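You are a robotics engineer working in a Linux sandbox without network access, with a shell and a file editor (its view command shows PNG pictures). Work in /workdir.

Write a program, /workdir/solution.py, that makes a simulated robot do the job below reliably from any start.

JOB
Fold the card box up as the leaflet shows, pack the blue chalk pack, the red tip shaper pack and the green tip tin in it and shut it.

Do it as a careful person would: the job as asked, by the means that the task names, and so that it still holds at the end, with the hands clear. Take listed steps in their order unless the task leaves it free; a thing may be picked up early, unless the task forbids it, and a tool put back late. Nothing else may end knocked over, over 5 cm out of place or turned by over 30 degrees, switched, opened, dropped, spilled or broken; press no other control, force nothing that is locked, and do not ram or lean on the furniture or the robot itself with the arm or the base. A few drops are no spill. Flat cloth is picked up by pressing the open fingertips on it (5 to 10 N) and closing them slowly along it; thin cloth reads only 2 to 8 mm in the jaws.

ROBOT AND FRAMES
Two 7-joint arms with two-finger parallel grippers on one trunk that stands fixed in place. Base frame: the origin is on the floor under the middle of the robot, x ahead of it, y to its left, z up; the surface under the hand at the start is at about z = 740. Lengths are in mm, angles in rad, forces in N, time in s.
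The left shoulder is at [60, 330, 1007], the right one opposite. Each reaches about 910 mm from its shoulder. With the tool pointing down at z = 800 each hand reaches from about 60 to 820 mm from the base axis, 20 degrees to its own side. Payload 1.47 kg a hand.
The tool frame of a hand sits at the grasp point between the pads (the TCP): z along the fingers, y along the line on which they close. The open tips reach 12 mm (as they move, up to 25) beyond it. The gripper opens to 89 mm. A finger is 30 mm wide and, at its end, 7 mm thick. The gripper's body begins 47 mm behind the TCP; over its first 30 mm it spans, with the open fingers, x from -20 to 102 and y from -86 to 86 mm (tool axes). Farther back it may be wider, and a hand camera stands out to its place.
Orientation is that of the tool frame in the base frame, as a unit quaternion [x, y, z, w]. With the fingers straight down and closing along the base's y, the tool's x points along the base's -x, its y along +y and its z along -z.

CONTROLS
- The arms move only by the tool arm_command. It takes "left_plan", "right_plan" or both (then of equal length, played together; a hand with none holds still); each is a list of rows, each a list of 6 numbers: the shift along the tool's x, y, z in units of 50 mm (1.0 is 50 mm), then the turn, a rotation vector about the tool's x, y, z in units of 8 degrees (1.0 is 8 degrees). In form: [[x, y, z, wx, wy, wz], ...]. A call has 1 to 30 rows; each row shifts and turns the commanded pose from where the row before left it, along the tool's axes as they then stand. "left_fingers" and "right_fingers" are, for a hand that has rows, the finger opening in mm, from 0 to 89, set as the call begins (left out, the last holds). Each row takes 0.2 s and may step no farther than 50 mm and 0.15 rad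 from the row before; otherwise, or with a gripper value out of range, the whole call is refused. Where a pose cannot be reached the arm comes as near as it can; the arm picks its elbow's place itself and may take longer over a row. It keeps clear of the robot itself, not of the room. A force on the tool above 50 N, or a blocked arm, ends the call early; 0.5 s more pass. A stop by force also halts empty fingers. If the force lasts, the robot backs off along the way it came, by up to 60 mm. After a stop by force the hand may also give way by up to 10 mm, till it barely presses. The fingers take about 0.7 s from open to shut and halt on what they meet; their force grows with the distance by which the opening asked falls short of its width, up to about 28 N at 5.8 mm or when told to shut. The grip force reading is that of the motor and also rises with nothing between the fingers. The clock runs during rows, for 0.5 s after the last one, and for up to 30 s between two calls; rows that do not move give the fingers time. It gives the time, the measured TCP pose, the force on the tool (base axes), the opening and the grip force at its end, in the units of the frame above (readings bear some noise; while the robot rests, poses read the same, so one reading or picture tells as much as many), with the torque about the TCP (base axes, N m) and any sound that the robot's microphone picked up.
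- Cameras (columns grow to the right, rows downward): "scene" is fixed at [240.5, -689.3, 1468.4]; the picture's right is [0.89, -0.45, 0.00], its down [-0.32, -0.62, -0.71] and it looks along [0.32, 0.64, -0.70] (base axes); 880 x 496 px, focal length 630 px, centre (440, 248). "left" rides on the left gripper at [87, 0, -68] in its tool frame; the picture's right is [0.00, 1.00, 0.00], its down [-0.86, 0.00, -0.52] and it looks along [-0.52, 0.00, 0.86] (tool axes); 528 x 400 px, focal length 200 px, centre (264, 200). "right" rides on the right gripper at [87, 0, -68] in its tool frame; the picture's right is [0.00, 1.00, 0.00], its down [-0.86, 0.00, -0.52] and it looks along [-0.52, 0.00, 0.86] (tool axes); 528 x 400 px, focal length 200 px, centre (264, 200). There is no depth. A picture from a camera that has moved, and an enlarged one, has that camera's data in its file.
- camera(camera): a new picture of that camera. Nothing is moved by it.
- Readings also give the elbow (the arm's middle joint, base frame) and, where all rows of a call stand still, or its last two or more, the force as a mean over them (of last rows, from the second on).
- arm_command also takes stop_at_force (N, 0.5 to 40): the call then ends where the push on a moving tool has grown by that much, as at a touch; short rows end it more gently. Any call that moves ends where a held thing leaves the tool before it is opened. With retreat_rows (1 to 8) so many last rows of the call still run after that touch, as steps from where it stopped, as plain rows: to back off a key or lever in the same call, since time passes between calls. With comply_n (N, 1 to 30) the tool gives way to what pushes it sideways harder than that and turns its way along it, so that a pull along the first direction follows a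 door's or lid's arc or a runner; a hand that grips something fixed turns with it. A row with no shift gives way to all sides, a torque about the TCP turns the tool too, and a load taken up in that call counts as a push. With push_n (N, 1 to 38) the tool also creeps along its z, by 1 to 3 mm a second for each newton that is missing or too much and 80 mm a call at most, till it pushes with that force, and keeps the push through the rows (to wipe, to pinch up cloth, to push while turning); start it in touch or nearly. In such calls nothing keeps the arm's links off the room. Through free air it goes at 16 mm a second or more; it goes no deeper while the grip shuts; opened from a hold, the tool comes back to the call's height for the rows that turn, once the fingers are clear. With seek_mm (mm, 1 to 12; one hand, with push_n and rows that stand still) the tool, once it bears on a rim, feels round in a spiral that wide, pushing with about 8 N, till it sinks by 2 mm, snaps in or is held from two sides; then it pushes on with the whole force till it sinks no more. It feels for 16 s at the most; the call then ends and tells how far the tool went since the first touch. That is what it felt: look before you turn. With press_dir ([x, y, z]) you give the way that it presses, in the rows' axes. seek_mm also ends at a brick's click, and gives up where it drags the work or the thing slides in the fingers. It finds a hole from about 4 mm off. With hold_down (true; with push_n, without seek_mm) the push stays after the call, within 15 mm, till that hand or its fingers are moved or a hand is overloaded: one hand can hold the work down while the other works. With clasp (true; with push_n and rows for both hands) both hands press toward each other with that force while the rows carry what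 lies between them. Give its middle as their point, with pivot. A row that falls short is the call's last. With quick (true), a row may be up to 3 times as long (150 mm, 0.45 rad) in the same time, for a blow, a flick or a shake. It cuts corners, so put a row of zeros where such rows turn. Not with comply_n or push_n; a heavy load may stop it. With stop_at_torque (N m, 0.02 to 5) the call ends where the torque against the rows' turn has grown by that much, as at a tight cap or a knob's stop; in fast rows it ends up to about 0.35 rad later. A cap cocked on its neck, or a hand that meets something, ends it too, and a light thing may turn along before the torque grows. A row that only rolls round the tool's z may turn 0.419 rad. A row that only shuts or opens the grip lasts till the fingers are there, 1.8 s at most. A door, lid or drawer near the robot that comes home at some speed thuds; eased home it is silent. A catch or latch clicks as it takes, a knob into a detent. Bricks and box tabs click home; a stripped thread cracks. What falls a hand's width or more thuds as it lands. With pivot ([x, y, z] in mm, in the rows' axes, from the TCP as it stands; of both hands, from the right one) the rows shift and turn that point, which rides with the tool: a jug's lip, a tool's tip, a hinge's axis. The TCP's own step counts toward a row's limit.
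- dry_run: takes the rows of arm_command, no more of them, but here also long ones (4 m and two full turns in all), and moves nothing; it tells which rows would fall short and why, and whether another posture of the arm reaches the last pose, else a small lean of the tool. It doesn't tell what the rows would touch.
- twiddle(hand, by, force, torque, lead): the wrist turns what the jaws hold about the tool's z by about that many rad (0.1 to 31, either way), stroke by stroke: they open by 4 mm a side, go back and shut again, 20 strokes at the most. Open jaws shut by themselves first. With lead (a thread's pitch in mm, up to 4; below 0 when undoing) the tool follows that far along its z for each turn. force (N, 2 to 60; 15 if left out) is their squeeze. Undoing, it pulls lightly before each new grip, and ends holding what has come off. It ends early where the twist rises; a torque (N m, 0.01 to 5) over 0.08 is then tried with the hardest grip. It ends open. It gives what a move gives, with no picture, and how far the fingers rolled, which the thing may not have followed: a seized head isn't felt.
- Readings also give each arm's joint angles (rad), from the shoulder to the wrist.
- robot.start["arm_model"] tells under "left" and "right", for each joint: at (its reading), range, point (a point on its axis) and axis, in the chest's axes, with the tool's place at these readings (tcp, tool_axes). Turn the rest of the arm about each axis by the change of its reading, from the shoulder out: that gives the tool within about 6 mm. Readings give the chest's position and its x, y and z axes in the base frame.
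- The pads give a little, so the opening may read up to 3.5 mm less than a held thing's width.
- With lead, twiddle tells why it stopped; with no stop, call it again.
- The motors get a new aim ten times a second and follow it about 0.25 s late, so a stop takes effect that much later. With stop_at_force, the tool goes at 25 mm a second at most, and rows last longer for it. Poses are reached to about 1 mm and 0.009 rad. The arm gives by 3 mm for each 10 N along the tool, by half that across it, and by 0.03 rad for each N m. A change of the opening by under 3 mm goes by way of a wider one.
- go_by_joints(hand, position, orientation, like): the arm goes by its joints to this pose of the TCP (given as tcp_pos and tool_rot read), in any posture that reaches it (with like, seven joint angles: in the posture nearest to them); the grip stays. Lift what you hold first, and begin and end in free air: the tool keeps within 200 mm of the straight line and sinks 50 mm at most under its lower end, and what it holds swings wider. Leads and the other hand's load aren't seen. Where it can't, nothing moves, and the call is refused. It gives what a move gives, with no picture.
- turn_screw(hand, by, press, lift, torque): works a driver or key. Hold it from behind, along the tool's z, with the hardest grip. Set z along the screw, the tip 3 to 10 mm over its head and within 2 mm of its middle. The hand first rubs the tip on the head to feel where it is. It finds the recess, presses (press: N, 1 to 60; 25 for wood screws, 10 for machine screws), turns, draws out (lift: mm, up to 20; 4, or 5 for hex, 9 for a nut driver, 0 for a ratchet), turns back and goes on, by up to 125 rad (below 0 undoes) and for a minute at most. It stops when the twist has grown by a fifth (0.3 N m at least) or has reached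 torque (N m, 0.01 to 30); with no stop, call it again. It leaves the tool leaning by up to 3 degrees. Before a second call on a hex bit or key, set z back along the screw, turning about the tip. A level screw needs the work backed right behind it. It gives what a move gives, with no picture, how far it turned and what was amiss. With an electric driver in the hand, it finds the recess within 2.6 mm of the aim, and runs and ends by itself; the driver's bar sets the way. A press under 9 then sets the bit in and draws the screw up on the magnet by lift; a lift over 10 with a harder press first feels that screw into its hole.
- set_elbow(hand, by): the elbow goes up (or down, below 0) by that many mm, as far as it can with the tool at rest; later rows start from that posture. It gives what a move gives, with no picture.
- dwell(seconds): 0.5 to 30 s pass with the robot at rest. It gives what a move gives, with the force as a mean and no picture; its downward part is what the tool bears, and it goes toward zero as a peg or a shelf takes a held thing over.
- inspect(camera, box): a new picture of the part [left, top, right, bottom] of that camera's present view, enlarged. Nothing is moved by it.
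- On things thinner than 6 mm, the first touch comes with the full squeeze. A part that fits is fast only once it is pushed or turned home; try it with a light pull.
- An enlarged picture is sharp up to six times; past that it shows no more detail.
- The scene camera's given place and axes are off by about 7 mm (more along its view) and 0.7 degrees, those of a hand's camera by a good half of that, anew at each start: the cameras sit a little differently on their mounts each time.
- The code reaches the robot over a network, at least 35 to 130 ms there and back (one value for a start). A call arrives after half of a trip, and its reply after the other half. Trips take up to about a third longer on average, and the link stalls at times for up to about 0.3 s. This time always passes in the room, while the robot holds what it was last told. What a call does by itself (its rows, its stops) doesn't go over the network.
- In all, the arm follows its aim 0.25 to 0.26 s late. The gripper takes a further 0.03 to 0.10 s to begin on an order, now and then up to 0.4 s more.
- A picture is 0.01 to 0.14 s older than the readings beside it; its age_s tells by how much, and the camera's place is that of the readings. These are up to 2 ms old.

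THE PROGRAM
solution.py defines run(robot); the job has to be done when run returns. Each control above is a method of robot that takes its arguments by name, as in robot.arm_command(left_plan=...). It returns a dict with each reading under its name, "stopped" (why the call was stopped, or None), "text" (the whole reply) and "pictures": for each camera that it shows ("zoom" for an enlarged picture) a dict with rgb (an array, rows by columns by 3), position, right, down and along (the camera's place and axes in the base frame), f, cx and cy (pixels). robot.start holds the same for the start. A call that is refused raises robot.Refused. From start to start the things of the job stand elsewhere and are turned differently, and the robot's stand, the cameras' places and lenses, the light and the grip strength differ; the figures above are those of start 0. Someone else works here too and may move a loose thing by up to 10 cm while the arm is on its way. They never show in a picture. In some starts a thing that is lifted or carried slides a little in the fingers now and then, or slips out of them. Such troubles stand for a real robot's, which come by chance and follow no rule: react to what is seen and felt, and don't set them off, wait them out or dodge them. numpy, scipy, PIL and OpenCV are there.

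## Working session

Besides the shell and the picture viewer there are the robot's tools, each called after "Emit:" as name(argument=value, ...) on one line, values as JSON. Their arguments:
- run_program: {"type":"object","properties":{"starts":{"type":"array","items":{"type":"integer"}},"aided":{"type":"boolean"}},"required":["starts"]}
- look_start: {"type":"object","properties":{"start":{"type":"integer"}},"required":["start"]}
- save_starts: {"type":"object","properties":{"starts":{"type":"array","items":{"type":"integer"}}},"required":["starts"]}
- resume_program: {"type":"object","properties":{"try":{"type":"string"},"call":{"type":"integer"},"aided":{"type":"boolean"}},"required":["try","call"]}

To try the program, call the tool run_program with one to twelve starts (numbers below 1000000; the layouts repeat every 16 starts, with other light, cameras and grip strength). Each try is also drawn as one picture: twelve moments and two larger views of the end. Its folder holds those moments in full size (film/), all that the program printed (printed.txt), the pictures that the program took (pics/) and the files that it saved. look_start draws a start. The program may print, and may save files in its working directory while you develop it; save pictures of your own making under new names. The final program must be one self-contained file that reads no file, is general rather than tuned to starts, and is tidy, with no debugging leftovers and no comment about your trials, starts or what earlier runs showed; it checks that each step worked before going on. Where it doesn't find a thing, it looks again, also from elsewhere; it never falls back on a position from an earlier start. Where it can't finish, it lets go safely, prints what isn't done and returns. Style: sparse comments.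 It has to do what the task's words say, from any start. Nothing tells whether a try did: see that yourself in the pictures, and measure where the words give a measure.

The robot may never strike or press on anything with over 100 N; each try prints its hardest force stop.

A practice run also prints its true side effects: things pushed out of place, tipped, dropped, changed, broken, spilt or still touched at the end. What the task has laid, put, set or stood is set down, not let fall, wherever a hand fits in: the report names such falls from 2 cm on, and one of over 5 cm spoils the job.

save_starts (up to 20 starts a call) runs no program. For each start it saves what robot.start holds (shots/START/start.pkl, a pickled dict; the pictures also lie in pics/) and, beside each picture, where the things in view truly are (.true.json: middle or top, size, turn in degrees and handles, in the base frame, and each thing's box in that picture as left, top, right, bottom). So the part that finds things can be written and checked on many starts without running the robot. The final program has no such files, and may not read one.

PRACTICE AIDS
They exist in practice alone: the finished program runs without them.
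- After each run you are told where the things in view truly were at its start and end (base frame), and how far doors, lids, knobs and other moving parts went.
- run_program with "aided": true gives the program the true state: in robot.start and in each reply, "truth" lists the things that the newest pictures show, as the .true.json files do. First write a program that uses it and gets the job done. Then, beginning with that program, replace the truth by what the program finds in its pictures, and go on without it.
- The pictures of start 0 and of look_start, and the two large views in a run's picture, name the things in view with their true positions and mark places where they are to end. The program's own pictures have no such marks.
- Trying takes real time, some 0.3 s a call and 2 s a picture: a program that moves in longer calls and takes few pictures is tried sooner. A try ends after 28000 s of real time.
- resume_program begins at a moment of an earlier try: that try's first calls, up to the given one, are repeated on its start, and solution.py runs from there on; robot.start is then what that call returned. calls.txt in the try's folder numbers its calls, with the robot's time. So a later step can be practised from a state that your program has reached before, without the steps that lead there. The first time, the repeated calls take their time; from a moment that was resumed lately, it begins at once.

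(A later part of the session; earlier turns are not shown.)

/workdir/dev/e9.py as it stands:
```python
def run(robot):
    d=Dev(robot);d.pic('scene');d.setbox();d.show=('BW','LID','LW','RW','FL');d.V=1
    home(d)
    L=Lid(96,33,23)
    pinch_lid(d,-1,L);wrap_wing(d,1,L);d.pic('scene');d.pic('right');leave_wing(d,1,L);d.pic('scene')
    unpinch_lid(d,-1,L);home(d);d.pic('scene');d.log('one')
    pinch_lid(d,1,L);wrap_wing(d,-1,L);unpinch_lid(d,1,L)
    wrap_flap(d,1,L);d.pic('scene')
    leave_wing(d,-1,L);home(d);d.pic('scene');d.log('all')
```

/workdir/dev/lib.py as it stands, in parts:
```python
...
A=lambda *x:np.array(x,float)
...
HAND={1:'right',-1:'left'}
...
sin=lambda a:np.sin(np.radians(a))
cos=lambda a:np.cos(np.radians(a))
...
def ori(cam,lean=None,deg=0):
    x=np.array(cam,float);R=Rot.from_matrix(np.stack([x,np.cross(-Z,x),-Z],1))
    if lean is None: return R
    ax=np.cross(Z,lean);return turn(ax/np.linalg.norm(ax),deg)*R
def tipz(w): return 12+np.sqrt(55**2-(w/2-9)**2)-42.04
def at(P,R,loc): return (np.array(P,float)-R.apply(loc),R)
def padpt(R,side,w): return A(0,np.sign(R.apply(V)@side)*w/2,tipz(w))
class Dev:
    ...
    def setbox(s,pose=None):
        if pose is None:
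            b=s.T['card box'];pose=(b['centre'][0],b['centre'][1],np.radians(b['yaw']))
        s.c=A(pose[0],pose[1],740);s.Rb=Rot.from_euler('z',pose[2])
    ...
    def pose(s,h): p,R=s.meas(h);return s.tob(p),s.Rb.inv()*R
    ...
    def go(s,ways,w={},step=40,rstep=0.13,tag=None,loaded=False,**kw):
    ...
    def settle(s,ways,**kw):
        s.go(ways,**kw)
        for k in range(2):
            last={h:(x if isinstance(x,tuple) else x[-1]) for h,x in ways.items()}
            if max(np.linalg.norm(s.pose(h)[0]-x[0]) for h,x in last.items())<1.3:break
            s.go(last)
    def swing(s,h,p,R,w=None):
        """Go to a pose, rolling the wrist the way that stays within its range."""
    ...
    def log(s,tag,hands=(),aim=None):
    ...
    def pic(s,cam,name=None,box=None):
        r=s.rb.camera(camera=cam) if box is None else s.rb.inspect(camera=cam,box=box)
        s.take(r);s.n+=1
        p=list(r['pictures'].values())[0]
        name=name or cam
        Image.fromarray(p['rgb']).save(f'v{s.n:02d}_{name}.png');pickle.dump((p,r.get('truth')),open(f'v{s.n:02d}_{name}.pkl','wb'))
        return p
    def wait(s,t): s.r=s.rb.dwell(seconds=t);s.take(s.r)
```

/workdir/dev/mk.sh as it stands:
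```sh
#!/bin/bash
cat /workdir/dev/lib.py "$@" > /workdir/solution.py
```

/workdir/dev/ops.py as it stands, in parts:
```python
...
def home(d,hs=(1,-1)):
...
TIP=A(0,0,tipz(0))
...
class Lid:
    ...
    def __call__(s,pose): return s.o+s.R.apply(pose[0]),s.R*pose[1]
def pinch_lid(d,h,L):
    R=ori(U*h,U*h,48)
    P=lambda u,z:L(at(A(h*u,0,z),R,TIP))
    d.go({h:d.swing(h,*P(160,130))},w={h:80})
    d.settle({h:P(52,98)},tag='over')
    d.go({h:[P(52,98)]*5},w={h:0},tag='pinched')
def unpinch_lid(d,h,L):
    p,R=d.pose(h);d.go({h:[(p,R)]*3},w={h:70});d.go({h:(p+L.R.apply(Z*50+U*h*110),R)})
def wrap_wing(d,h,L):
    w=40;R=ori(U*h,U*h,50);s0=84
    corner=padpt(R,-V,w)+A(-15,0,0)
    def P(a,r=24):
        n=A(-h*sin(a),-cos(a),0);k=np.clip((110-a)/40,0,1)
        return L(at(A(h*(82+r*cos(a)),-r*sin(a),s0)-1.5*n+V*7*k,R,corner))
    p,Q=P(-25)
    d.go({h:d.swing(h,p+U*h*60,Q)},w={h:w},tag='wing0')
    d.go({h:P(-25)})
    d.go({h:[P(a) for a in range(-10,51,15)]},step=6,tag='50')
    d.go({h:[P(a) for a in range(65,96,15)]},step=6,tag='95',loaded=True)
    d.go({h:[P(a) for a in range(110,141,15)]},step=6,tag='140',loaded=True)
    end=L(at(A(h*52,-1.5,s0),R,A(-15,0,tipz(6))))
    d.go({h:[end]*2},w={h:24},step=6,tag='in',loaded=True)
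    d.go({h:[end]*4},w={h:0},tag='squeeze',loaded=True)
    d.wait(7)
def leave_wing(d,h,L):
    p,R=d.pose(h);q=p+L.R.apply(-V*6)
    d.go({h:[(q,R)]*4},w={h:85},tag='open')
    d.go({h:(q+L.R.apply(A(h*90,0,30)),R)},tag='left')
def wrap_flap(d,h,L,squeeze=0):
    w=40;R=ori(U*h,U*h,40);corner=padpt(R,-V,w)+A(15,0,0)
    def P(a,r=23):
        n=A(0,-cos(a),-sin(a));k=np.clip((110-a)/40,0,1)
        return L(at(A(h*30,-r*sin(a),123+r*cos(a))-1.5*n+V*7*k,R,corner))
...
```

Emit:
resume_program(try="runs/027_start11", call=182, aided=true)

```text
start 11: the program crashed; ended at 448 s after 37 calls; force stops 0; side effects: care box flap is still touched; care box left dust is still touched; picture: runs/029_start11/film.png
truly, at the start (base frame, mm): card box middle [529.0, 9.0, 741.0], turned -78.0 degrees; blue chalk pack middle [512.0, 270.0, 752.0], turned -150.0 degrees; card box inside top [530.0, 9.0, 743.0], turned -78.0 degrees; red tip shaper pack middle [631.0, 245.0, 750.0], turned -20.0 degrees; green tip tin middle [673.0, -188.0, 749.0], turned 111.0 degrees; card box left side middle [507.0, 114.0, 741.0], turned to 0.0 degrees (shut 90.0, open 0.0); card box left front ear middle [418.0, 96.0, 741.0], turned to -0.0 degrees (shut 90.0, open 0.0); card box left back ear middle [592.0, 132.0, 741.0], turned to 0.0 degrees (shut 90.0, open 0.0); card box right front ear middle [462.0, -116.0, 741.0], turned to -0.0 degrees (shut 90.0, open 0.0); card box right side middle [551.0, -97.0, 741.0], turned to 0.0 degrees (shut 90.0, open 0.0); card box inner wall middle [394.0, -20.0, 741.0], turned to 0.0 degrees (shut 90.0, open 0.0); card box wall top middle [418.0, -15.0, 741.0], turned to -0.0 degrees (shut 90.0, open 0.0); card box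 front wall middle [442.0, -10.0, 741.0], turned to -0.0 degrees (shut 90.0, open 0.0); card box left lid wing middle [679.0, 140.0, 741.0], turned to 0.0 degrees (shut 90.0, open 0.0); card box back wall middle [615.0, 27.0, 741.0], turned to -0.0 degrees (shut 90.0, open 0.0); card box right back ear middle [637.0, -79.0, 741.0], turned to 0.0 degrees (shut 90.0, open 0.0)
truly, at the end (base frame, mm): card box middle [463.0, -46.0, 742.0], turned -89.0 degrees; blue chalk pack middle [512.0, 270.0, 752.0], turned -150.0 degrees; card box inside top [465.0, -46.0, 743.0], turned -89.0 degrees; red tip shaper pack middle [631.0, 245.0, 750.0], turned -20.0 degrees; green tip tin middle [673.0, -188.0, 749.0], turned 111.0 degrees; card box lid flap middle [624.0, -44.0, 896.0], turned to 1.6 degrees (shut 90.0, open 0.0); card box left lid wing middle [584.0, 53.0, 830.0], turned to 20.4 degrees (shut 90.0, open 0.0); card box lid middle [589.0, -44.0, 826.0], turned to 20.8 degrees (shut 90.0, open 0.0); card box right lid wing middle [587.0, -141.0, 831.0], turned to 18.6 degrees (shut 90.0, open 0.0); card box left back ear middle [526.0, 16.0, 762.0], turned to 87.8 degrees (shut 90.0, open 0.0); card box back wall middle [546.0, -45.0, 756.0], turned to 42.3 degrees (shut 90.0, open 0.0); card box right back ear middle [528.0, -107.0, 763.0], turned to 88.0 degrees (shut 90.0, open 0.0); card box left side middle [462.0, 40.0, 763.0], turned to 91.7 degrees (shut 90.0, open 0.0); card box right side middle [464.0, -132.0, 764.0], turned to 90.3 degrees (shut 90.0, open 0.0); card box wall top middle [399.0, -46.0, 785.0], turned to 83.4 degrees (shut 90.0, open 0.0); card box inner wall middle [403.0, -46.0, 764.0], turned to 95.6 degrees (shut 90.0, open 0.0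)
truly, parts that move: card box left side turns from 90 (shut) to 0 (open) degrees: 0 at the start, 0 to 91.7 on the way, 91.7 at the end; card box left front ear turns from 90 (shut) to 0 (open) degrees: -0 at the start, -0 to -0 on the way, -0 at the end; card box left back ear turns from 90 (shut) to 0 (open) degrees: 0 at the start, 0 to 88 on the way, 87.8 at the end; card box right front ear turns from 90 (shut) to 0 (open) degrees: -0 at the start, -0 to -0 on the way, -0 at the end; card box right side turns from 90 (shut) to 0 (open) degrees: 0 at the start, 0 to 90.3 on the way, 90.3 at the end; card box inner wall turns from 90 (shut) to 0 (open) degrees: 0 at the start, 0 to 95.6 on the way, 95.6 at the end; card box wall top turns from 90 (shut) to 0 (open) degrees: -0 at the start, -0 to 83.4 on the way, 83.4 at the end; card box front wall turns from 90 (shut) to 0 (open) degrees: -0 at the start, -0 to 89.4 on the way, 89.4 at the end
379s over: L(-70,140,138) F(0,1,0) w80 | BW=46 LID=19 b(0,0,1,-92,t0)
381s pinched: L(-70,141,139) F(0,0,1) w3 | BW=47 LID=20 b(0,0,1,-92,t0)
385s wing0: R(191,166,99) F(1,-0,0) w40 | BW=46 LID=21 b(0,0,1,-92,t0)
388s 50: R(128,140,108) F(3,3,-2) w40 | BW=47 LID=20 RW=11 b(-5,-3,2,-94,t1)
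390s 95: R(117,131,111) F(9,1,-3) w41 E8/1 | BW=48 LID=20 RW=27 b(-9,3,2,-93,t0)
392s 140: R(102,134,108) F(14,-5,0) w43 E11/0 | BW=42 LID=25 RW=42 b(-11,9,3,-90,t1)
394s in: R(96,132,110) F(21,-6,0) w30 E16/1 | BW=41 LID=29 RW=44 b(-16,11,5,-88,t2)
396s squeeze: R(98,133,110) F(23,-5,0) w26 E18/1 | BW=40 LID=28 RW=37 b(-17,11,5,-89,t2)
405s open: R(81,124,115) F(3,1,0) w87 E17/1 | BW=46 LID=21 RW=109 b(-3,-0,2,-92,t0)
407s left: R(185,139,140) F(-0,0,0) w86 | BW=46 LID=20 RW=55 b(0,0,2,-92,t0)
415s one: | BW=46 LID=20 RW=55 b(0,0,1,-92,t0)
421s over: R(72,141,138) F(0,-1,0) w80 | BW=46 LID=20 RW=55 b(0,0,1,-92,t0)
425s pinched: R(70,140,138) F(-0,-0,0) w3 | BW=46 LID=20 RW=6 b(2,-2,2,-91,t0)
429s wing0: L(-191,166,101) F(-0,0,-0) w40 | BW=47 LID=20 RW=6 b(2,-1,2,-91,t0)
432s 50: L(-129,140,111) F(-3,2,-2) w40 | BW=47 LID=19 LW=10 RW=7 b(4,-4,3,-90,t1)
434s 95: L(-118,131,113) F(-9,1,-2) w41 E9/0 | BW=47 LID=20 LW=23 RW=9 b(10,-1,3,-90,t1)
436s 140: L(-104,135,111) F(-15,-4,-1) w43 E11/0 | BW=46 LID=22 LW=37 RW=4 b(13,8,2,-93,t0)
438s in: L(-97,131,113) F(-20,-5,0) w29 E17/1 | BW=41 LID=27 LW=44 RW=2 b(17,12,3,-95,t1)
440s squeeze: L(-99,132,113) F(-21,-4,1) w24 E19/1 | BW=41 LID=26 LW=37 RW=2 b(19,11,3,-95,t1)
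  left: stopped in row 1 (left hand): the held t
Traceback (most recent call last):
  File "solution.py", line 300, in run
    pinch_lid(d,1,L);wrap_wing(d,-1,L);unpinch_lid(d,1,L)
                                       ~~~~~~~~~~~^^^^^^^
  File "solution.py", line 255, in unpinch_lid
    p,R=d.pose(h);d.go({h:[(p,R)]*3},w={h:70});d.go({h:(p+L.R.apply(Z*50+U*h*110),R)})
                  ~~~~^^^^^^^^^^^^^^^^^^^^^^^^
  File "solution.py", line 68, in go
    print('  left:',st[:40]);i+=max(int(st.split()[1])-1,0)
                                    ~~~^^^^^^^^^^^^^^^
ValueError: invalid literal for int() with base 10: 'in'
```

```bash
cd /workdir; python3 - <<'E'
s=open('dev/lib.py').read()
s=s.replace("int(st.split()[1])","int(st.split('row ')[1].split()[0])")
open('dev/lib.py','w').write(s)
s=open('dev/ops.py').read()
i=s.index('def pinch_lid')
s=s[:i]+'''def pinch_lid(d,h,L):
    R=ori(U*h,U*h,35)
    P=lambda u,z:L(at(A(h*u,0,z),R,TIP))
    d.go({h:d.swing(h,*P(150,150))},w={h:80})
    d.go({h:P(80,146)})
    d.settle({h:P(46,100)},tag='over')
    d.go({h:[P(46,100)]*5},w={h:0},tag='pinched')
def unpinch_lid(d,h,L):
    p,R=d.pose(h);d.go({h:[(p,R)]*3},w={h:70});d.go({h:[(p+L.R.apply(Z*46+U*h*34),R),(p+L.R.apply(Z*50+U*h*110),R)]})
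def wrap(d,h,L,hinge,out,R,corner,squeeze=0):
    w=42;c=padpt(R,-V,w)+corner
    P=lambda r,depth:L(at(hinge+out*r-V*depth,R,c))
    p,Q=P(20,-20)
    d.go({h:d.swing(h,p+U*h*70,Q)},w={h:w})
    d.go({h:P(20,-20)})
    d.go({h:[P(20,18),P(17,24)]},step=7,tag='fwd')
    d.go({h:P(0,24)},step=6,tag='90',loaded=True)
    d.go({h:P(-28,22)},step=6,tag='135',loaded=True)
    end=L(at(hinge-out*30-V*1.5,R,A(0,0,tipz(6))+corner))
    d.go({h:[end]*5},w={h:squeeze},tag='squeeze',loaded=True)
    d.wait(7)
def wrap_wing(d,h,L): wrap(d,h,L,A(h*82,0,84),U*h,ori(U*h,U*h,50),A(-15,0,0))
def leave_wing(d,h,L):
    p,R=d.pose(h);q=p+L.R.apply(-V*6)
    d.go({h:[(q,R)]*4},w={h:85},tag='open')
    d.go({h:(q+L.R.apply(A(h*90,0,30)),R)},tag='left')
def wrap_flap(d,h,L,squeeze=0):
    wrap(d,h,L,A(h*30,0,123),Z,ori(U*h,U*h,40),A(15,0,0),squeeze)
    p,R=d.pose(h);q=p+L.R.apply(-V*6)
    d.go({h:[(q,R)]*4},w={h:85},tag='open')
    d.go({h:[(q+L.R.apply(Z*45+U*h*38),R),(q+L.R.apply(Z*60+U*h*130),R)]},tag='left')
'''
open('dev/ops.py','w').write(s)
E
dev/mk.sh dev/ops.py dev/e9.py
```

```text
(no output)
```

Emit:
resume_program(try="runs/027_start11", call=182, aided=true)

```text
start 11: the program ran to its end; ended at 475 s after 52 calls; force stops 0; side effects: none; picture: runs/030_start11/film.png
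truly, at the start (base frame, mm): card box middle [529.0, 9.0, 741.0], turned -78.0 degrees; blue chalk pack middle [512.0, 270.0, 752.0], turned -150.0 degrees; card box inside top [530.0, 9.0, 743.0], turned -78.0 degrees; red tip shaper pack middle [631.0, 245.0, 750.0], turned -20.0 degrees; green tip tin middle [673.0, -188.0, 749.0], turned 111.0 degrees; card box left side middle [507.0, 114.0, 741.0], turned to 0.0 degrees (shut 90.0, open 0.0); card box left front ear middle [418.0, 96.0, 741.0], turned to -0.0 degrees (shut 90.0, open 0.0); card box left back ear middle [592.0, 132.0, 741.0], turned to 0.0 degrees (shut 90.0, open 0.0); card box right front ear middle [462.0, -116.0, 741.0], turned to -0.0 degrees (shut 90.0, open 0.0); card box right side middle [551.0, -97.0, 741.0], turned to 0.0 degrees (shut 90.0, open 0.0); card box inner wall middle [394.0, -20.0, 741.0], turned to 0.0 degrees (shut 90.0, open 0.0); card box wall top middle [418.0, -15.0, 741.0], turned to -0.0 degrees (shut 90.0, open 0.0); card box front wall middle [442.0, -10.0, 741.0], turned to -0.0 degrees (shut 90.0, open 0.0); card box left lid wing middle [679.0, 140.0, 741.0], turned to 0.0 degrees (shut 90.0, open 0.0); card box back wall middle [615.0, 27.0, 741.0], turned to -0.0 degrees (shut 90.0, open 0.0); card box right back ear middle [637.0, -79.0, 741.0], turned to 0.0 degrees (shut 90.0, open 0.0)
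truly, at the end (base frame, mm): card box middle [373.0, -18.0, 741.0], turned -90.0 degrees; blue chalk pack middle [512.0, 270.0, 752.0], turned -150.0 degrees; card box inside top [374.0, -18.0, 743.0], turned -90.0 degrees; red tip shaper pack middle [631.0, 245.0, 750.0], turned -20.0 degrees; green tip tin middle [673.0, -188.0, 749.0], turned 111.0 degrees; card box right lid wing middle [492.0, -112.0, 832.0], turned to 47.1 degrees (shut 90.0, open 0.0); card box left lid wing middle [496.0, 76.0, 831.0], turned to 35.4 degrees (shut 90.0, open 0.0); card box right back ear middle [436.0, -81.0, 763.0], turned to 88.0 degrees (shut 90.0, open 0.0); card box right side middle [372.0, -105.0, 763.0], turned to 90.3 degrees (shut 90.0, open 0.0); card box lid flap middle [541.0, -20.0, 892.0], turned to -0.1 degrees (shut 90.0, open 0.0); card box lid middle [502.0, -19.0, 824.0], turned to 17.6 degrees (shut 90.0, open 0.0); card box left side middle [373.0, 68.0, 763.0], turned to 91.7 degrees (shut 90.0, open 0.0); card box left back ear middle [437.0, 43.0, 762.0], turned to 87.8 degrees (shut 90.0, open 0.0); card box back wall middle [455.0, -19.0, 756.0], turned to 42.3 degrees (shut 90.0, open 0.0); card box wall top middle [309.0, -18.0, 785.0], turned to 83.4 degrees (shut 90.0, open 0.0); card box inner wall middle [313.0, -18.0, 764.0], turned to 95.6 degrees (shut 90.0, open 0.0)
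truly, parts that move: card box left side turns from 90 (shut) to 0 (open) degrees: 0 at the start, 0 to 91.7 on the way, 91.7 at the end; card box left front ear turns from 90 (shut) to 0 (open) degrees: -0 at the start, -0 to -0 on the way, -0 at the end; card box left back ear turns from 90 (shut) to 0 (open) degrees: 0 at the start, 0 to 88.2 on the way, 87.8 at the end; card box right front ear turns from 90 (shut) to 0 (open) degrees: -0 at the start, -0 to -0 on the way, -0 at the end; card box right side turns from 90 (shut) to 0 (open) degrees: 0 at the start, 0 to 90.3 on the way, 90.3 at the end; card box inner wall turns from 90 (shut) to 0 (open) degrees: 0 at the start, 0 to 95.6 on the way, 95.6 at the end; card box wall top turns from 90 (shut) to 0 (open) degrees: -0 at the start, -0 to 83.4 on the way, 83.4 at the end; card box front wall turns from 90 (shut) to 0 (open) degrees: -0 at the start, -0 to 89.4 on the way, 89.4 at the end
380s over: L(-60,142,143) F(-0,0,-0) w80 | BW=46 LID=19 b(0,0,1,-92,t0)
382s pinched: L(-61,144,142) F(-0,0,0) w3 | BW=48 LID=19 b(-0,1,1,-92,t0)
390s fwd: R(128,129,116) F(1,3,-3) w42 | BW=48 LID=18 RW=23 b(-2,-2,3,-94,t1)
391s 90: R(115,129,115) F(7,1,-2) w43 E6/1 | BW=48 LID=18 RW=34 b(-7,3,2,-93,t0)
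393s 135: R(87,131,113) F(7,-2,-1) w45 E6/1 | BW=46 LID=21 RW=70 b(-5,6,2,-91,t0)
395s squeeze: R(86,131,115) F(7,-1,-1) w31 E6/1 | BW=47 LID=20 RW=66 b(-6,5,2,-91,t0)
404s open: R(85,126,119) F(4,1,-0) w84 | BW=47 LID=20 RW=92 b(-6,-1,2,-93,t0)
406s left: R(172,135,144) F(0,-0,0) w85 E4/0 | BW=47 LID=20 RW=47 b(-0,1,2,-92,t0)
414s one: | BW=47 LID=20 RW=47 b(-0,1,1,-92,t0)
421s over: R(60,144,143) F(-0,0,0) w80 | BW=47 LID=20 RW=47 b(-0,1,1,-92,t0)
424s pinched: R(60,143,144) F(-0,-0,0) w3 | BW=48 LID=19 RW=47 b(-0,1,2,-92,t0)
430s fwd: L(-127,129,114) F(-1,3,-2) w42 | BW=48 LID=18 LW=24 RW=47 b(3,-3,3,-90,t1)
432s 90: L(-115,129,113) F(-7,1,-1) w43 E6/0 | BW=48 LID=18 LW=35 RW=47 b(8,2,2,-91,t0)
434s 135: L(-87,130,112) F(-8,-2,-2) w45 E5/0 | BW=46 LID=21 LW=70 RW=47 b(6,5,3,-93,t1)
435s squeeze: L(-85,130,114) F(-7,-1,-1) w31 E5/0 | BW=47 LID=20 LW=66 RW=47 b(7,5,2,-93,t0)
445s None: R(60,143,144) F(-0,-0,-0) w70 E8/1 | BW=48 LID=20 LW=35 RW=47 b(26,-6,1,-91,t0)
451s fwd: R(33,157,188) F(-1,-0,0) w42 | BW=52 LID=20 LW=35 RW=47 b(26,-17,1,-90,t0)
452s 90: R(33,151,173) F(1,1,-0) w42 | BW=43 LID=19 LW=35 RW=47 b(26,-54,1,-91,t0)
454s 135: R(32,142,145) F(-0,-1,0) w42 | BW=41 LID=18 LW=35 RW=47 b(26,-98,12,-90,t9)
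455s squeeze: R(34,141,144) F(0,1,1) w0 | BW=42 LID=18 LW=35 RW=47 b(26,-99,1,-90,t0)
464s open: R(34,135,146) F(0,1,0) w85 | BW=42 LID=18 LW=35 RW=47 b(26,-99,1,-90,t0)
466s left: R(163,157,203) F(-1,-0,0) w85 | BW=42 LID=18 LW=35 RW=47 b(26,-99,1,-90,t0)
468s open: L(-80,123,117) F(0,-0,0) w85 | BW=42 LID=18 LW=35 RW=47 b(26,-99,1,-90,t0)
470s left: L(-167,137,143) F(-1,0,0) w85 E3/0 | BW=42 LID=18 LW=35 RW=47 b(26,-99,1,-90,t0)
475s all: | BW=42 LID=18 LW=35 RW=47 b(26,-99,1,-90,t0)
```

```bash
cd /workdir; python3 - <<'E'
s=open('dev/ops.py').read()
i=s.index('def wrap(');j=s.index('def wrap_wing')
s=s[:i]+'''def wrap(d,h,L,hinge,out,R,corner,squeeze=0):
    P=lambda r,depth,w=0:L(at(hinge+out*r-V*depth,R,A(0,0,tipz(w))+corner))
    p,Q=P(20,-25)
    d.go({h:d.swing(h,p+U*h*70,Q)},w={h:0})
    d.go({h:P(20,-25)})
    d.go({h:[P(20,20),P(16,27)]},step=7,tag='fwd')
    d.go({h:P(0,28)},step=6,tag='90',loaded=True)
    d.go({h:[P(-20,26),P(-24,15)]},step=6,tag='135',loaded=True)
    d.wait(2)
    d.go({h:[P(-20,26),P(0,28),P(42,28)]},step=15,tag='out',loaded=True)
    w=44
    d.go({h:[P(42,0,w)]*2},w={h:w})
    d.go({h:P(0,0,w)},step=6,tag='90')
    d.go({h:P(-30,0,w)},step=6,tag='135',loaded=True)
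    d.go({h:[P(-30,1.5,6)]*5},w={h:squeeze},tag='squeeze',loaded=True)
    d.wait(7)
'''+s[j:]
open('dev/ops.py','w').write(s)
E
dev/mk.sh dev/ops.py dev/e9.py
```

```text
(no output)
```

Emit:
resume_program(try="runs/027_start11", call=182, aided=true)

```text
start 11: the program ran to its end; ended at 506 s after 69 calls; force stops 0; side effects: none; picture: runs/031_start11/film.png
truly, at the start (base frame, mm): card box middle [529.0, 9.0, 741.0], turned -78.0 degrees; blue chalk pack middle [512.0, 270.0, 752.0], turned -150.0 degrees; card box inside top [530.0, 9.0, 743.0], turned -78.0 degrees; red tip shaper pack middle [631.0, 245.0, 750.0], turned -20.0 degrees; green tip tin middle [673.0, -188.0, 749.0], turned 111.0 degrees; card box left side middle [507.0, 114.0, 741.0], turned to 0.0 degrees (shut 90.0, open 0.0); card box left front ear middle [418.0, 96.0, 741.0], turned to -0.0 degrees (shut 90.0, open 0.0); card box left back ear middle [592.0, 132.0, 741.0], turned to 0.0 degrees (shut 90.0, open 0.0); card box right front ear middle [462.0, -116.0, 741.0], turned to -0.0 degrees (shut 90.0, open 0.0); card box right side middle [551.0, -97.0, 741.0], turned to 0.0 degrees (shut 90.0, open 0.0); card box inner wall middle [394.0, -20.0, 741.0], turned to 0.0 degrees (shut 90.0, open 0.0); card box wall top middle [418.0, -15.0, 741.0], turned to -0.0 degrees (shut 90.0, open 0.0); card box front wall middle [442.0, -10.0, 741.0], turned to -0.0 degrees (shut 90.0, open 0.0); card box left lid wing middle [679.0, 140.0, 741.0], turned to 0.0 degrees (shut 90.0, open 0.0); card box back wall middle [615.0, 27.0, 741.0], turned to -0.0 degrees (shut 90.0, open 0.0); card box right back ear middle [637.0, -79.0, 741.0], turned to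 0.0 degrees (shut 90.0, open 0.0)
truly, at the end (base frame, mm): card box middle [474.0, 4.0, 741.0], turned -90.0 degrees; blue chalk pack middle [512.0, 270.0, 752.0], turned -150.0 degrees; card box inside top [476.0, 4.0, 743.0], turned -90.0 degrees; red tip shaper pack middle [631.0, 245.0, 750.0], turned -20.0 degrees; green tip tin middle [673.0, -188.0, 749.0], turned 111.0 degrees; card box right side middle [475.0, -82.0, 763.0], turned to 90.3 degrees (shut 90.0, open 0.0); card box left side middle [474.0, 90.0, 763.0], turned to 91.6 degrees (shut 90.0, open 0.0); card box left lid wing middle [586.0, 82.0, 836.0], turned to 103.6 degrees (shut 90.0, open 0.0); card box right lid wing middle [586.0, -75.0, 837.0], turned to 100.1 degrees (shut 90.0, open 0.0); card box left back ear middle [539.0, 66.0, 762.0], turned to 87.8 degrees (shut 90.0, open 0.0); card box right back ear middle [539.0, -58.0, 763.0], turned to 88.1 degrees (shut 90.0, open 0.0); card box wall top middle [411.0, 4.0, 785.0], turned to 83.4 degrees (shut 90.0, open 0.0); card box inner wall middle [415.0, 4.0, 764.0], turned to 95.6 degrees (shut 90.0, open 0.0); card box front wall middle [408.0, 4.0, 763.0], turned to 89.4 degrees (shut 90.0, open 0.0); card box lid flap middle [610.0, 4.0, 891.0], turned to 87.5 degrees (shut 90.0, open 0.0); card box lid middle [599.0, 4.0, 827.0], turned to 19.5 degrees (shut 90.0, open 0.0)
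truly, parts that move: card box left side turns from 90 (shut) to 0 (open) degrees: 0 at the start, 0 to 91.7 on the way, 91.6 at the end; card box left front ear turns from 90 (shut) to 0 (open) degrees: -0 at the start, -0 to -0 on the way, -0 at the end; card box left back ear turns from 90 (shut) to 0 (open) degrees: 0 at the start, 0 to 88 on the way, 87.8 at the end; card box right front ear turns from 90 (shut) to 0 (open) degrees: -0 at the start, -0 to -0 on the way, -0 at the end; card box right side turns from 90 (shut) to 0 (open) degrees: 0 at the start, 0 to 90.3 on the way, 90.3 at the end; card box inner wall turns from 90 (shut) to 0 (open) degrees: 0 at the start, 0 to 95.6 on the way, 95.6 at the end; card box wall top turns from 90 (shut) to 0 (open) degrees: -0 at the start, -0 to 83.4 on the way, 83.4 at the end; card box front wall turns from 90 (shut) to 0 (open) degrees: -0 at the start, -0 to 89.4 on the way, 89.4 at the end
-2) w0 E5/1 | BW=47 LID=19 RW=71 b(-7,-5,3,-95,t1)
394s 135: R(88,118,120) F(6,-1,2) w0 | BW=42 LID=24 RW=145 b(-6,-0,2,-92,t1)
398s out: R(151,105,126) F(-0,0,-0) w0 | BW=46 LID=21 RW=82 b(0,0,2,-92,t0)
402s 90: R(109,131,114) F(2,-1,-0) w44 | BW=47 LID=20 RW=95 b(-1,-0,2,-92,t0)
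404s 135: R(78,131,114) F(-0,-2,1) w44 | BW=47 LID=20 RW=142 b(-0,1,2,-92,t0)
405s squeeze: R(76,129,116) F(-4,-4,1) w8 E4/0 | BW=46 LID=21 RW=172 b(4,0,2,-92,t0)
415s open: R(80,126,117) F(0,1,-1) w85 E4/1 | BW=47 LID=20 RW=103 b(0,0,2,-92,t0)
417s left: R(167,134,147) F(-0,0,0) w85 | BW=47 LID=20 RW=103 b(0,0,2,-92,t0)
425s one: | BW=47 LID=20 RW=103 b(0,0,1,-92,t0)
432s over: R(61,143,143) F(-0,1,-0) w80 | BW=47 LID=20 RW=103 b(0,0,1,-92,t0)
434s pinched: R(60,143,144) F(-0,0,1) w3 | BW=47 LID=20 RW=103 b(1,0,2,-92,t0)
442s fwd: L(-129,107,124) F(-2,7,-2) w0 | BW=47 LID=20 LW=31 RW=103 b(6,-10,5,-87,t2)
444s 90: L(-115,106,124) F(-5,4,-2) w0 E5/1 | BW=47 LID=19 LW=70 RW=103 b(7,-6,3,-89,t1)
446s 135: L(-90,115,121) F(-5,-2,1) w0 E4/0 | BW=44 LID=23 LW=137 RW=103 b(7,0,2,-92,t0)
450s out: L(-153,104,125) F(-0,-0,-1) w0 | BW=46 LID=21 LW=77 RW=103 b(1,-1,1,-92,t0)
453s 90: L(-108,131,116) F(-1,0,-0) w44 E3/0 | BW=47 LID=20 LW=94 RW=103 b(2,0,2,-92,t0)
455s 135: L(-77,130,115) F(-2,-2,0) w44 | BW=46 LID=21 LW=139 RW=103 b(1,0,2,-92,t0)
457s squeeze: L(-76,128,117) F(3,-3,0) w8 E6/1 | BW=46 LID=21 LW=172 RW=103 b(-3,-1,2,-92,t0)
473s fwd: R(33,138,199) F(1,4,0) w0 | BW=47 LID=20 LW=172 RW=100 FL=55 b(-8,-2,2,-94,t0)
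474s 90: R(33,129,185) F(1,3,2) w0 | BW=44 LID=23 LW=172 RW=100 FL=86 b(-8,-3,2,-93,t0)
476s 135: R(32,130,160) F(1,-2,5) w0 E5/0 | BW=41 LID=26 LW=172 RW=100 FL=140 b(-7,-3,6,-91,t2)
481s out: R(30,145,223) F(0,-0,-1) w0 E4/0 | BW=43 LID=23 LW=172 RW=100 FL=79 b(-6,-3,4,-91,t1)
485s 90: R(34,155,171) F(0,0,2) w45 | BW=44 LID=22 LW=172 RW=100 FL=94 b(-6,-2,3,-91,t1)
487s 135: R(34,143,141) F(-0,-2,1) w45 | BW=42 LID=25 LW=172 RW=100 FL=136 b(-7,-1,4,-91,t2)
488s squeeze: R(35,141,143) F(1,-5,1) w24 E3/1 | BW=42 LID=25 LW=172 RW=100 FL=146 b(-4,1,5,-89,t2)
498s open: R(36,137,145) F(0,1,0) w85 | BW=43 LID=23 LW=172 RW=100 FL=88 b(-1,-0,4,-89,t1)
499s left: R(165,158,201) F(0,-0,-0) w85 | BW=44 LID=22 LW=172 RW=100 FL=88 b(0,0,3,-89,t1)
501s open: L(-78,124,119) F(-0,0,-1) w85 | BW=45 LID=20 LW=104 RW=100 FL=88 b(1,1,1,-90,t0)
502s left: L(-166,136,147) F(1,1,0) w84 | BW=45 LID=20 LW=104 RW=100 FL=88 b(1,1,1,-90,t0)
506s all: | LID=20 LW=104 RW=100 FL=88 b(1,1,1,-90,t0)
```

```bash
cd /workdir; cp dev/e9.py dev/e9_ok.py; cat >> dev/ops.py <<'E'
def close_lid(d,h):
    g=-h;w=60;R=ori(V,-V,30);S=lambda u,v,z:at(A(h*u,v,z),R,A(15,0,tipz(w)))
    Q=ori(-U*h,U*h,55);P=lambda v,z,u=62:at(A(h*u,v,z),Q,TIP)
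    d.go({g:d.swing(g,*S(40,-85,90)),h:d.swing(h,*P(150,90,150))},w={g:w,h:0})
    d.go({g:[S(40,-85,36),S(40,-69,36)],h:[P(150,35,150),P(140,35)]},step=20,tag='set')
    d.go({h:[P(110,38),P(90,45)]},step=8,tag='bw')
    d.go({h:[P(75,58)]},step=6,tag='bw90')
    arc=lambda f,s=28,more=0:P(66.5-s*sin(f)+(8.5-more)*cos(f),44.7+s*cos(f)+(1.5-more)*sin(f)+12)
    d.go({h:[arc(10),arc(25,more=2)]},step=6,tag='25',loaded=True)
    d.go({h:[arc(35,more=3),arc(45,more=4)]},step=6,tag='45',loaded=True)
    d.go({h:[arc(60,more=4)]},step=6,tag='60',loaded=True)
    d.go({h:[arc(70,more=4)]},step=6,tag='70',loaded=True)
    d.pic('scene');d.pic(HAND[g])
    d.go({h:[arc(76,more=6)]},step=6,tag='76',loaded=True)
    w=30
    d.go({g:[S(40,-85,36),S(0,-85,58)]},w={g:w})
    for v in(-68,-62,-58,-55,-52):
        d.go({g:S(0,v,58)},step=4,tag=f'flap{v}',loaded=True)
    d.go({h:[arc(82,more=7)]},step=6,tag='82',loaded=True)
    d.go({g:[S(0,-80,62)]},tag='off')
    d.go({h:[arc(90,more=9)]},step=6,tag='90',loaded=True)
    d.wait(6)
    p,_=d.pose(h);d.go({h:[(p+Z*25,Q),(p+Z*60+U*h*100,Q)]},tag='free')
    d.wait(10);d.log('later');d.pic(HAND[g])
E
cat > dev/e10.py <<'E'
def run(robot):
    d=Dev(robot);d.pic('scene');d.setbox();d.show=('BW','LID','LW','RW','FL')
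    close_lid(d,-1);home(d);d.pic('scene');d.log('end')
E
dev/mk.sh dev/ops.py dev/e10.py; tail -1 runs/031_start11/calls.txt
```

```text
251 506.4 s camera
```

Emit:
resume_program(try="runs/031_start11", call=251, aided=true)

```text
start 11: the program ran to its end; ended at 554 s after 28 calls; force stops 0; side effects: none; picture: runs/032_start11/film.png
truly, at the start (base frame, mm): card box middle [529.0, 9.0, 741.0], turned -78.0 degrees; blue chalk pack middle [512.0, 270.0, 752.0], turned -150.0 degrees; card box inside top [530.0, 9.0, 743.0], turned -78.0 degrees; red tip shaper pack middle [631.0, 245.0, 750.0], turned -20.0 degrees; green tip tin middle [673.0, -188.0, 749.0], turned 111.0 degrees; card box left side middle [507.0, 114.0, 741.0], turned to 0.0 degrees (shut 90.0, open 0.0); card box left front ear middle [418.0, 96.0, 741.0], turned to -0.0 degrees (shut 90.0, open 0.0); card box left back ear middle [592.0, 132.0, 741.0], turned to 0.0 degrees (shut 90.0, open 0.0); card box right front ear middle [462.0, -116.0, 741.0], turned to -0.0 degrees (shut 90.0, open 0.0); card box right side middle [551.0, -97.0, 741.0], turned to 0.0 degrees (shut 90.0, open 0.0); card box inner wall middle [394.0, -20.0, 741.0], turned to 0.0 degrees (shut 90.0, open 0.0); card box wall top middle [418.0, -15.0, 741.0], turned to -0.0 degrees (shut 90.0, open 0.0); card box front wall middle [442.0, -10.0, 741.0], turned to -0.0 degrees (shut 90.0, open 0.0); card box left lid wing middle [679.0, 140.0, 741.0], turned to 0.0 degrees (shut 90.0, open 0.0); card box back wall middle [615.0, 27.0, 741.0], turned to -0.0 degrees (shut 90.0, open 0.0); card box right back ear middle [637.0, -79.0, 741.0], turned to 0.0 degrees (shut 90.0, open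 0.0)
truly, at the end (base frame, mm): card box middle [483.0, 7.0, 741.0], turned -40.0 degrees; blue chalk pack middle [512.0, 270.0, 752.0], turned -150.0 degrees; card box inside top [484.0, 8.0, 743.0], turned -40.0 degrees; red tip shaper pack middle [631.0, 245.0, 750.0], turned -20.0 degrees; green tip tin middle [673.0, -188.0, 749.0], turned 111.0 degrees; card box left lid wing middle [489.0, 135.0, 840.0], turned to 103.3 degrees (shut 90.0, open 0.0); card box lid flap middle [561.0, 100.0, 896.0], turned to 86.7 degrees (shut 90.0, open 0.0); card box lid middle [558.0, 96.0, 832.0], turned to 20.6 degrees (shut 90.0, open 0.0); card box left back ear middle [477.0, 95.0, 762.0], turned to 88.0 degrees (shut 90.0, open 0.0); card box wall top middle [442.0, -42.0, 785.0], turned to 83.4 degrees (shut 90.0, open 0.0); card box front wall middle [440.0, -45.0, 763.0], turned to 89.4 degrees (shut 90.0, open 0.0); card box left side middle [417.0, 62.0, 763.0], turned to 91.5 degrees (shut 90.0, open 0.0); card box inner wall middle [445.0, -39.0, 764.0], turned to 95.5 degrees (shut 90.0, open 0.0); card box back wall middle [535.0, 68.0, 758.0], turned to 49.1 degrees (shut 90.0, open 0.0); card box right side middle [550.0, -49.0, 763.0], turned to 90.1 degrees (shut 90.0, open 0.0); card box right back ear middle [572.0, 16.0, 763.0], turned to 88.4 degrees (shut 90.0, open 0.0)
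truly, parts that move: card box left side turns from 90 (shut) to 0 (open) degrees: 0 at the start, 0 to 91.7 on the way, 91.5 at the end; card box left front ear turns from 90 (shut) to 0 (open) degrees: -0 at the start, -0 to -0 on the way, -0 at the end; card box left back ear turns from 90 (shut) to 0 (open) degrees: 0 at the start, 0 to 116.9 on the way, 88 at the end; card box right front ear turns from 90 (shut) to 0 (open) degrees: -0 at the start, -0 to -0 on the way, -0 at the end; card box right side turns from 90 (shut) to 0 (open) degrees: 0 at the start, 0 to 90.3 on the way, 90.1 at the end; card box inner wall turns from 90 (shut) to 0 (open) degrees: 0 at the start, 0 to 95.6 on the way, 95.5 at the end; card box wall top turns from 90 (shut) to 0 (open) degrees: -0 at the start, -0 to 83.4 on the way, 83.4 at the end; card box front wall turns from 90 (shut) to 0 (open) degrees: -0 at the start, -0 to 90.7 on the way, 89.4 at the end
510s set: R(-41,-92,46) F(0,-1,1) w60 L(-85,139,48) F(-0,-0,-0) w0 E4/0 | BW=44 LID=19 LW=104 FL=87 b(0,0,1,-91,t0)
512s bw: L(-79,91,60) F(-1,1,-0) w0 | BW=75 LID=20 LW=104 FL=87 b(1,-1,2,-91,t1)
514s bw90: L(-83,76,72) F(1,3,0) w0 | BW=91 LID=20 LW=104 FL=87 b(-1,2,7,-90,t5)
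516s 25: L(-84,64,98) F(-0,6,2) w0 E4/0 | BW=91 LID=18 LW=103 FL=92 b(-1,3,20,-89,t16)
517s 45: L(-85,59,94) F(-0,15,6) w0 E11/1 | BW=92 LID=18 LW=103 FL=89 b(-3,-2,18,-89,t14)
518s 60: L(-87,56,90) F(-1,21,7) w0 E15/2 | BW=92 LID=20 LW=103 FL=88 b(-3,-6,15,-88,t12)
519s 70: L(-88,55,85) F(-1,22,6) w0 E16/2 | BW=92 LID=22 LW=103 FL=88 b(-3,-8,13,-88,t10)
  left: stopped in row 1 (right hand): the held 
522s 76: L(-86,48,76) F(-3,13,3) w0 E9/1 | BW=91 LID=34 LW=103 FL=87 b(-1,-17,6,-87,t4)
525s flap-68: R(2,-90,71) F(3,-5,-1) w32 E4/1 | BW=91 LID=35 LW=103 FL=87 b(27,23,20,-51,t12)
526s flap-62: R(3,-85,70) F(5,-6,1) w33 E4/1 | BW=91 LID=37 LW=103 FL=87 b(24,28,17,-49,t13)
527s flap-58: R(3,-80,71) F(5,-7,1) w33 E5/1 | BW=91 LID=39 LW=103 FL=87 b(22,32,17,-48,t13)
528s flap-55: R(4,-78,70) F(6,-7,1) w33 E5/1 | BW=92 LID=40 LW=103 FL=87 b(21,34,17,-47,t13)
528s flap-52: R(4,-76,70) F(7,-9,-0) w33 E5/1 | BW=92 LID=40 LW=103 FL=87 b(20,37,17,-47,t13)
529s 82: L(-88,46,73) F(-7,9,5) w0 E10/1 | BW=92 LID=42 LW=103 FL=87 b(20,37,17,-46,t13)
530s off: R(-2,-103,78) F(1,-2,1) w31 E4/1 | BW=91 LID=35 LW=103 FL=87 b(28,7,17,-58,t14)
531s 90: L(-83,41,66) F(-2,3,5) w0 E4/0 | BW=91 LID=36 LW=103 FL=87 b(27,7,17,-58,t14)
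539s free: L(-182,37,123) F(0,-1,-0) w0 E5/0 | BW=49 LID=21 LW=103 FL=87 b(-1,9,1,-40,t0)
550s later: | BW=49 LID=21 LW=103 FL=87 b(-1,9,1,-40,t0)
554s end: | BW=49 LID=21 LW=103 FL=87 b(-1,9,1,-40,t0)
```

```bash
cd /workdir; python3 - <<'E'
s=open('dev/ops.py').read()
i=s.index("    d.go({g:d.swing(g,*S(40,-85,90))");j=s.index("    d.pic('scene');d.pic(HAND[g])\n    d.go({h:[arc(76")
s=s[:i]+'''    d.go({g:d.swing(g,*S(40,-85,90)),h:d.swing(h,*P(170,90,150))},w={g:w,h:0})
    d.go({g:[S(40,-85,38),S(40,-69,38)],h:[P(170,88,150),P(165,88)]},step=20,tag='set')
    for v in(115,90,70):d.go({h:[P(v,86)]},step=8,tag=f'v{v}')
    arc=lambda f,s=40,more=0:P(66.5-s*sin(f)+(8.5-more)*cos(f),44.7+s*cos(f)+(1.5-more)*sin(f)+12)
    d.go({h:[P(54,85)]},step=6,tag='30',loaded=True)
    d.go({h:[arc(45,more=3)]},step=6,tag='45',loaded=True)
    d.go({h:[arc(60,more=3)]},step=6,tag='60',loaded=True)
    d.go({h:[arc(70,more=3)]},step=6,tag='70',loaded=True)
'''+s[j:]
s=s.replace("arc(76,more=6)","arc(76,more=4)").replace("arc(82,more=7)","arc(82,more=4)").replace("arc(90,more=9)","arc(90,more=7)")
open('dev/ops.py','w').write(s)
E
dev/mk.sh dev/ops.py dev/e10.py
```

```text
(no output)
```

Emit:
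resume_program(try="runs/031_start11", call=251, aided=true)

```text
start 11: the program ran to its end; ended at 555 s after 29 calls; force stops 0; side effects: none; picture: runs/033_start11/film.png
truly, at the start (base frame, mm): card box middle [529.0, 9.0, 741.0], turned -78.0 degrees; blue chalk pack middle [512.0, 270.0, 752.0], turned -150.0 degrees; card box inside top [530.0, 9.0, 743.0], turned -78.0 degrees; red tip shaper pack middle [631.0, 245.0, 750.0], turned -20.0 degrees; green tip tin middle [673.0, -188.0, 749.0], turned 111.0 degrees; card box left side middle [507.0, 114.0, 741.0], turned to 0.0 degrees (shut 90.0, open 0.0); card box left front ear middle [418.0, 96.0, 741.0], turned to -0.0 degrees (shut 90.0, open 0.0); card box left back ear middle [592.0, 132.0, 741.0], turned to 0.0 degrees (shut 90.0, open 0.0); card box right front ear middle [462.0, -116.0, 741.0], turned to -0.0 degrees (shut 90.0, open 0.0); card box right side middle [551.0, -97.0, 741.0], turned to 0.0 degrees (shut 90.0, open 0.0); card box inner wall middle [394.0, -20.0, 741.0], turned to 0.0 degrees (shut 90.0, open 0.0); card box wall top middle [418.0, -15.0, 741.0], turned to -0.0 degrees (shut 90.0, open 0.0); card box front wall middle [442.0, -10.0, 741.0], turned to -0.0 degrees (shut 90.0, open 0.0); card box left lid wing middle [679.0, 140.0, 741.0], turned to 0.0 degrees (shut 90.0, open 0.0); card box back wall middle [615.0, 27.0, 741.0], turned to -0.0 degrees (shut 90.0, open 0.0); card box right back ear middle [637.0, -79.0, 741.0], turned to 0.0 degrees (shut 90.0, open 0.0)
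truly, at the end (base frame, mm): card box middle [469.0, 7.0, 741.0], turned -86.0 degrees; blue chalk pack middle [512.0, 270.0, 752.0], turned -150.0 degrees; card box inside top [470.0, 7.0, 743.0], turned -86.0 degrees; red tip shaper pack middle [631.0, 245.0, 750.0], turned -20.0 degrees; green tip tin middle [673.0, -188.0, 749.0], turned 111.0 degrees; card box left lid wing middle [523.0, 89.0, 832.0], turned to 103.4 degrees (shut 90.0, open 0.0); card box right lid wing middle [533.0, -68.0, 832.0], turned to 98.8 degrees (shut 90.0, open 0.0); card box left side middle [463.0, 93.0, 763.0], turned to 91.6 degrees (shut 90.0, open 0.0); card box right side middle [475.0, -79.0, 763.0], turned to 90.3 degrees (shut 90.0, open 0.0); card box lid flap middle [509.0, 10.0, 889.0], turned to 86.8 degrees (shut 90.0, open 0.0); card box left back ear middle [528.0, 73.0, 762.0], turned to 88.1 degrees (shut 90.0, open 0.0); card box right back ear middle [537.0, -50.0, 763.0], turned to 88.2 degrees (shut 90.0, open 0.0); card box lid middle [544.0, 12.0, 834.0], turned to 55.5 degrees (shut 90.0, open 0.0); card box wall top middle [405.0, 3.0, 785.0], turned to 83.9 degrees (shut 90.0, open 0.0); card box inner wall middle [409.0, 3.0, 764.0], turned to 95.1 degrees (shut 90.0, open 0.0); card box front wall middle [402.0, 3.0, 763.0], turned to 89.3 degrees (shut 90.0, open 0.0)
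truly, parts that move: card box left side turns from 90 (shut) to 0 (open) degrees: 0 at the start, 0 to 91.6 on the way, 91.6 at the end; card box left front ear turns from 90 (shut) to 0 (open) degrees: -0 at the start, -0 to -0 on the way, -0 at the end; card box left back ear turns from 90 (shut) to 0 (open) degrees: 0 at the start, 0 to 90.2 on the way, 88.1 at the end; card box right front ear turns from 90 (shut) to 0 (open) degrees: -0 at the start, -0 to -0 on the way, -0 at the end; card box right side turns from 90 (shut) to 0 (open) degrees: 0 at the start, 0 to 90.3 on the way, 90.3 at the end; card box inner wall turns from 90 (shut) to 0 (open) degrees: 0 at the start, 0 to 95.6 on the way, 95.1 at the end; card box wall top turns from 90 (shut) to 0 (open) degrees: -0 at the start, -0 to 83.9 on the way, 83.9 at the end; card box front wall turns from 90 (shut) to 0 (open) degrees: -0 at the start, -0 to 90.6 on the way, 89.3 at the end
511s set: R(-41,-92,48) F(0,-1,0) w60 L(-83,166,101) F(-0,-0,-0) w0 | BW=44 LID=19 LW=104 RW=99 FL=87 b(0,0,2,-91,t0)
513s v115: L(-80,114,101) F(-1,0,0) w0 | BW=60 LID=21 LW=104 RW=99 FL=87 b(1,0,1,-91,t0)
514s v90: L(-82,90,99) F(0,1,-0) w0 | BW=72 LID=23 LW=104 RW=99 FL=87 b(1,0,2,-91,t0)
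515s v70: L(-83,69,100) F(0,1,-0) w0 | BW=85 LID=24 LW=104 FL=87 b(1,1,2,-90,t1)
517s 30: L(-83,56,100) F(-1,3,0) w0 | BW=91 LID=30 LW=104 FL=87 b(-0,1,4,-90,t2)
518s 45: L(-82,43,98) F(-1,2,0) w0 | BW=91 LID=44 LW=103 RW=99 FL=87 b(1,-2,1,-91,t0)
519s 60: L(-83,36,91) F(-1,3,2) w0 | BW=91 LID=59 LW=103 RW=99 FL=87 b(0,-2,1,-90,t0)
520s 70: L(-83,32,85) F(-0,3,2) w0 | BW=91 LID=69 LW=103 RW=99 FL=87 b(0,-2,1,-90,t0)
521s 76: L(-83,31,82) F(-1,1,6) w0 E5/0 | BW=91 LID=73 LW=103 FL=86 b(0,-2,1,-90,t0)
524s flap-68: R(1,-94,72) F(1,-0,0) w30 | BW=91 LID=73 LW=103 FL=83 b(0,-2,1,-90,t0)
525s flap-62: R(-0,-90,71) F(0,-4,1) w30 | BW=90 LID=73 LW=103 FL=84 b(0,-2,1,-90,t0)
526s flap-58: R(-0,-84,72) F(-1,-3,-1) w30 | BW=90 LID=73 LW=103 FL=96 b(0,-1,1,-90,t0)
527s flap-55: R(1,-80,70) F(0,-2,-2) w30 | BW=91 LID=75 LW=103 FL=105 b(1,0,1,-89,t0)
528s flap-52: R(0,-78,71) F(1,-2,-1) w30 | BW=91 LID=75 LW=103 FL=111 b(1,0,1,-89,t0)
528s 82: L(-83,31,80) F(-0,2,9) w0 E7/1 | BW=91 LID=76 LW=103 FL=112 b(1,0,1,-89,t0)
529s off: R(0,-105,78) F(-0,-0,1) w30 | BW=90 LID=85 LW=103 FL=94 b(2,-2,1,-89,t0)
530s 90: L(-83,27,70) F(-1,-0,8) w0 E5/0 | BW=89 LID=94 LW=103 FL=87 b(2,-2,1,-89,t0)
539s free: L(-182,26,127) F(-0,0,-0) w0 E3/0 | BW=52 LID=56 LW=103 FL=87 b(-1,-5,1,-86,t0)
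549s later: | BW=52 LID=56 LW=103 FL=87 b(-1,-5,1,-86,t0)
555s end: | BW=52 LID=56 LW=103 FL=87 b(-1,-5,1,-86,t0)
```

```bash
cd /workdir; awk '$2>455 && $2<476' runs/031_start11/calls.txt; python3 - <<'E'
s=open('dev/ops.py').read()
s+='''
def bend_flap(d,h,L):
    R=ori(U*h,U*h,40)
    P=lambda r,depth:L(at(A(h*30,-depth,123+r),R,A(15,0,tipz(0))))
    p,Q=P(20,-25)
    d.go({h:d.swing(h,p+U*h*70,Q)},w={h:0})
    d.go({h:P(20,-25)})
    d.go({h:[P(20,20),P(16,27),P(-2,28)]},step=7,tag='flap')
    d.go({h:[P(30,28),(P(40,28)[0]+U*h*110,Q)]},tag='off')
'''
i=s.index("    d.pic('scene');d.pic(HAND[g])\n    d.go({h:[arc(76");j=s.index("    d.go({h:[arc(90,more=7)")
s=s[:i]+'''    w=30
    d.go({g:[S(40,-88,38),S(10,-92,60),S(0,-84,82)]},w={g:w})
    for v,z in((-71,72),(-65,66),(-59,62),(-54,61),(-49,60)):
        d.go({g:S(0,v,z)},step=4,tag=f'flap{v}',loaded=True)
    d.go({h:[arc(78,more=5)]},step=6,tag='78',loaded=True)
    d.go({g:[S(0,-80,62)]},tag='off')
'''+s[j:]
open('dev/ops.py','w').write(s)
E
cat > dev/e10.py <<'E'
def run(robot):
    d=Dev(robot);d.pic('scene');d.setbox((472,4,np.radians(-92)));d.show=('BW','LID','LW','RW','FL')
    L=Lid(96,33,23)
    bend_flap(d,1,L);leave_wing(d,-1,L);home(d);d.pic('scene');d.setbox()
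    close_lid(d,-1);home(d);d.pic('scene');d.log('end')
E
dev/mk.sh dev/ops.py dev/e10.py
```

```text
229 456.6 s arm_command
230 464.2 s dwell
231 466.1 s arm_command
232 467.6 s arm_command
233 469.4 s arm_command
234 470.5 s arm_command
235 473.0 s arm_command
236 474.2 s arm_command
```

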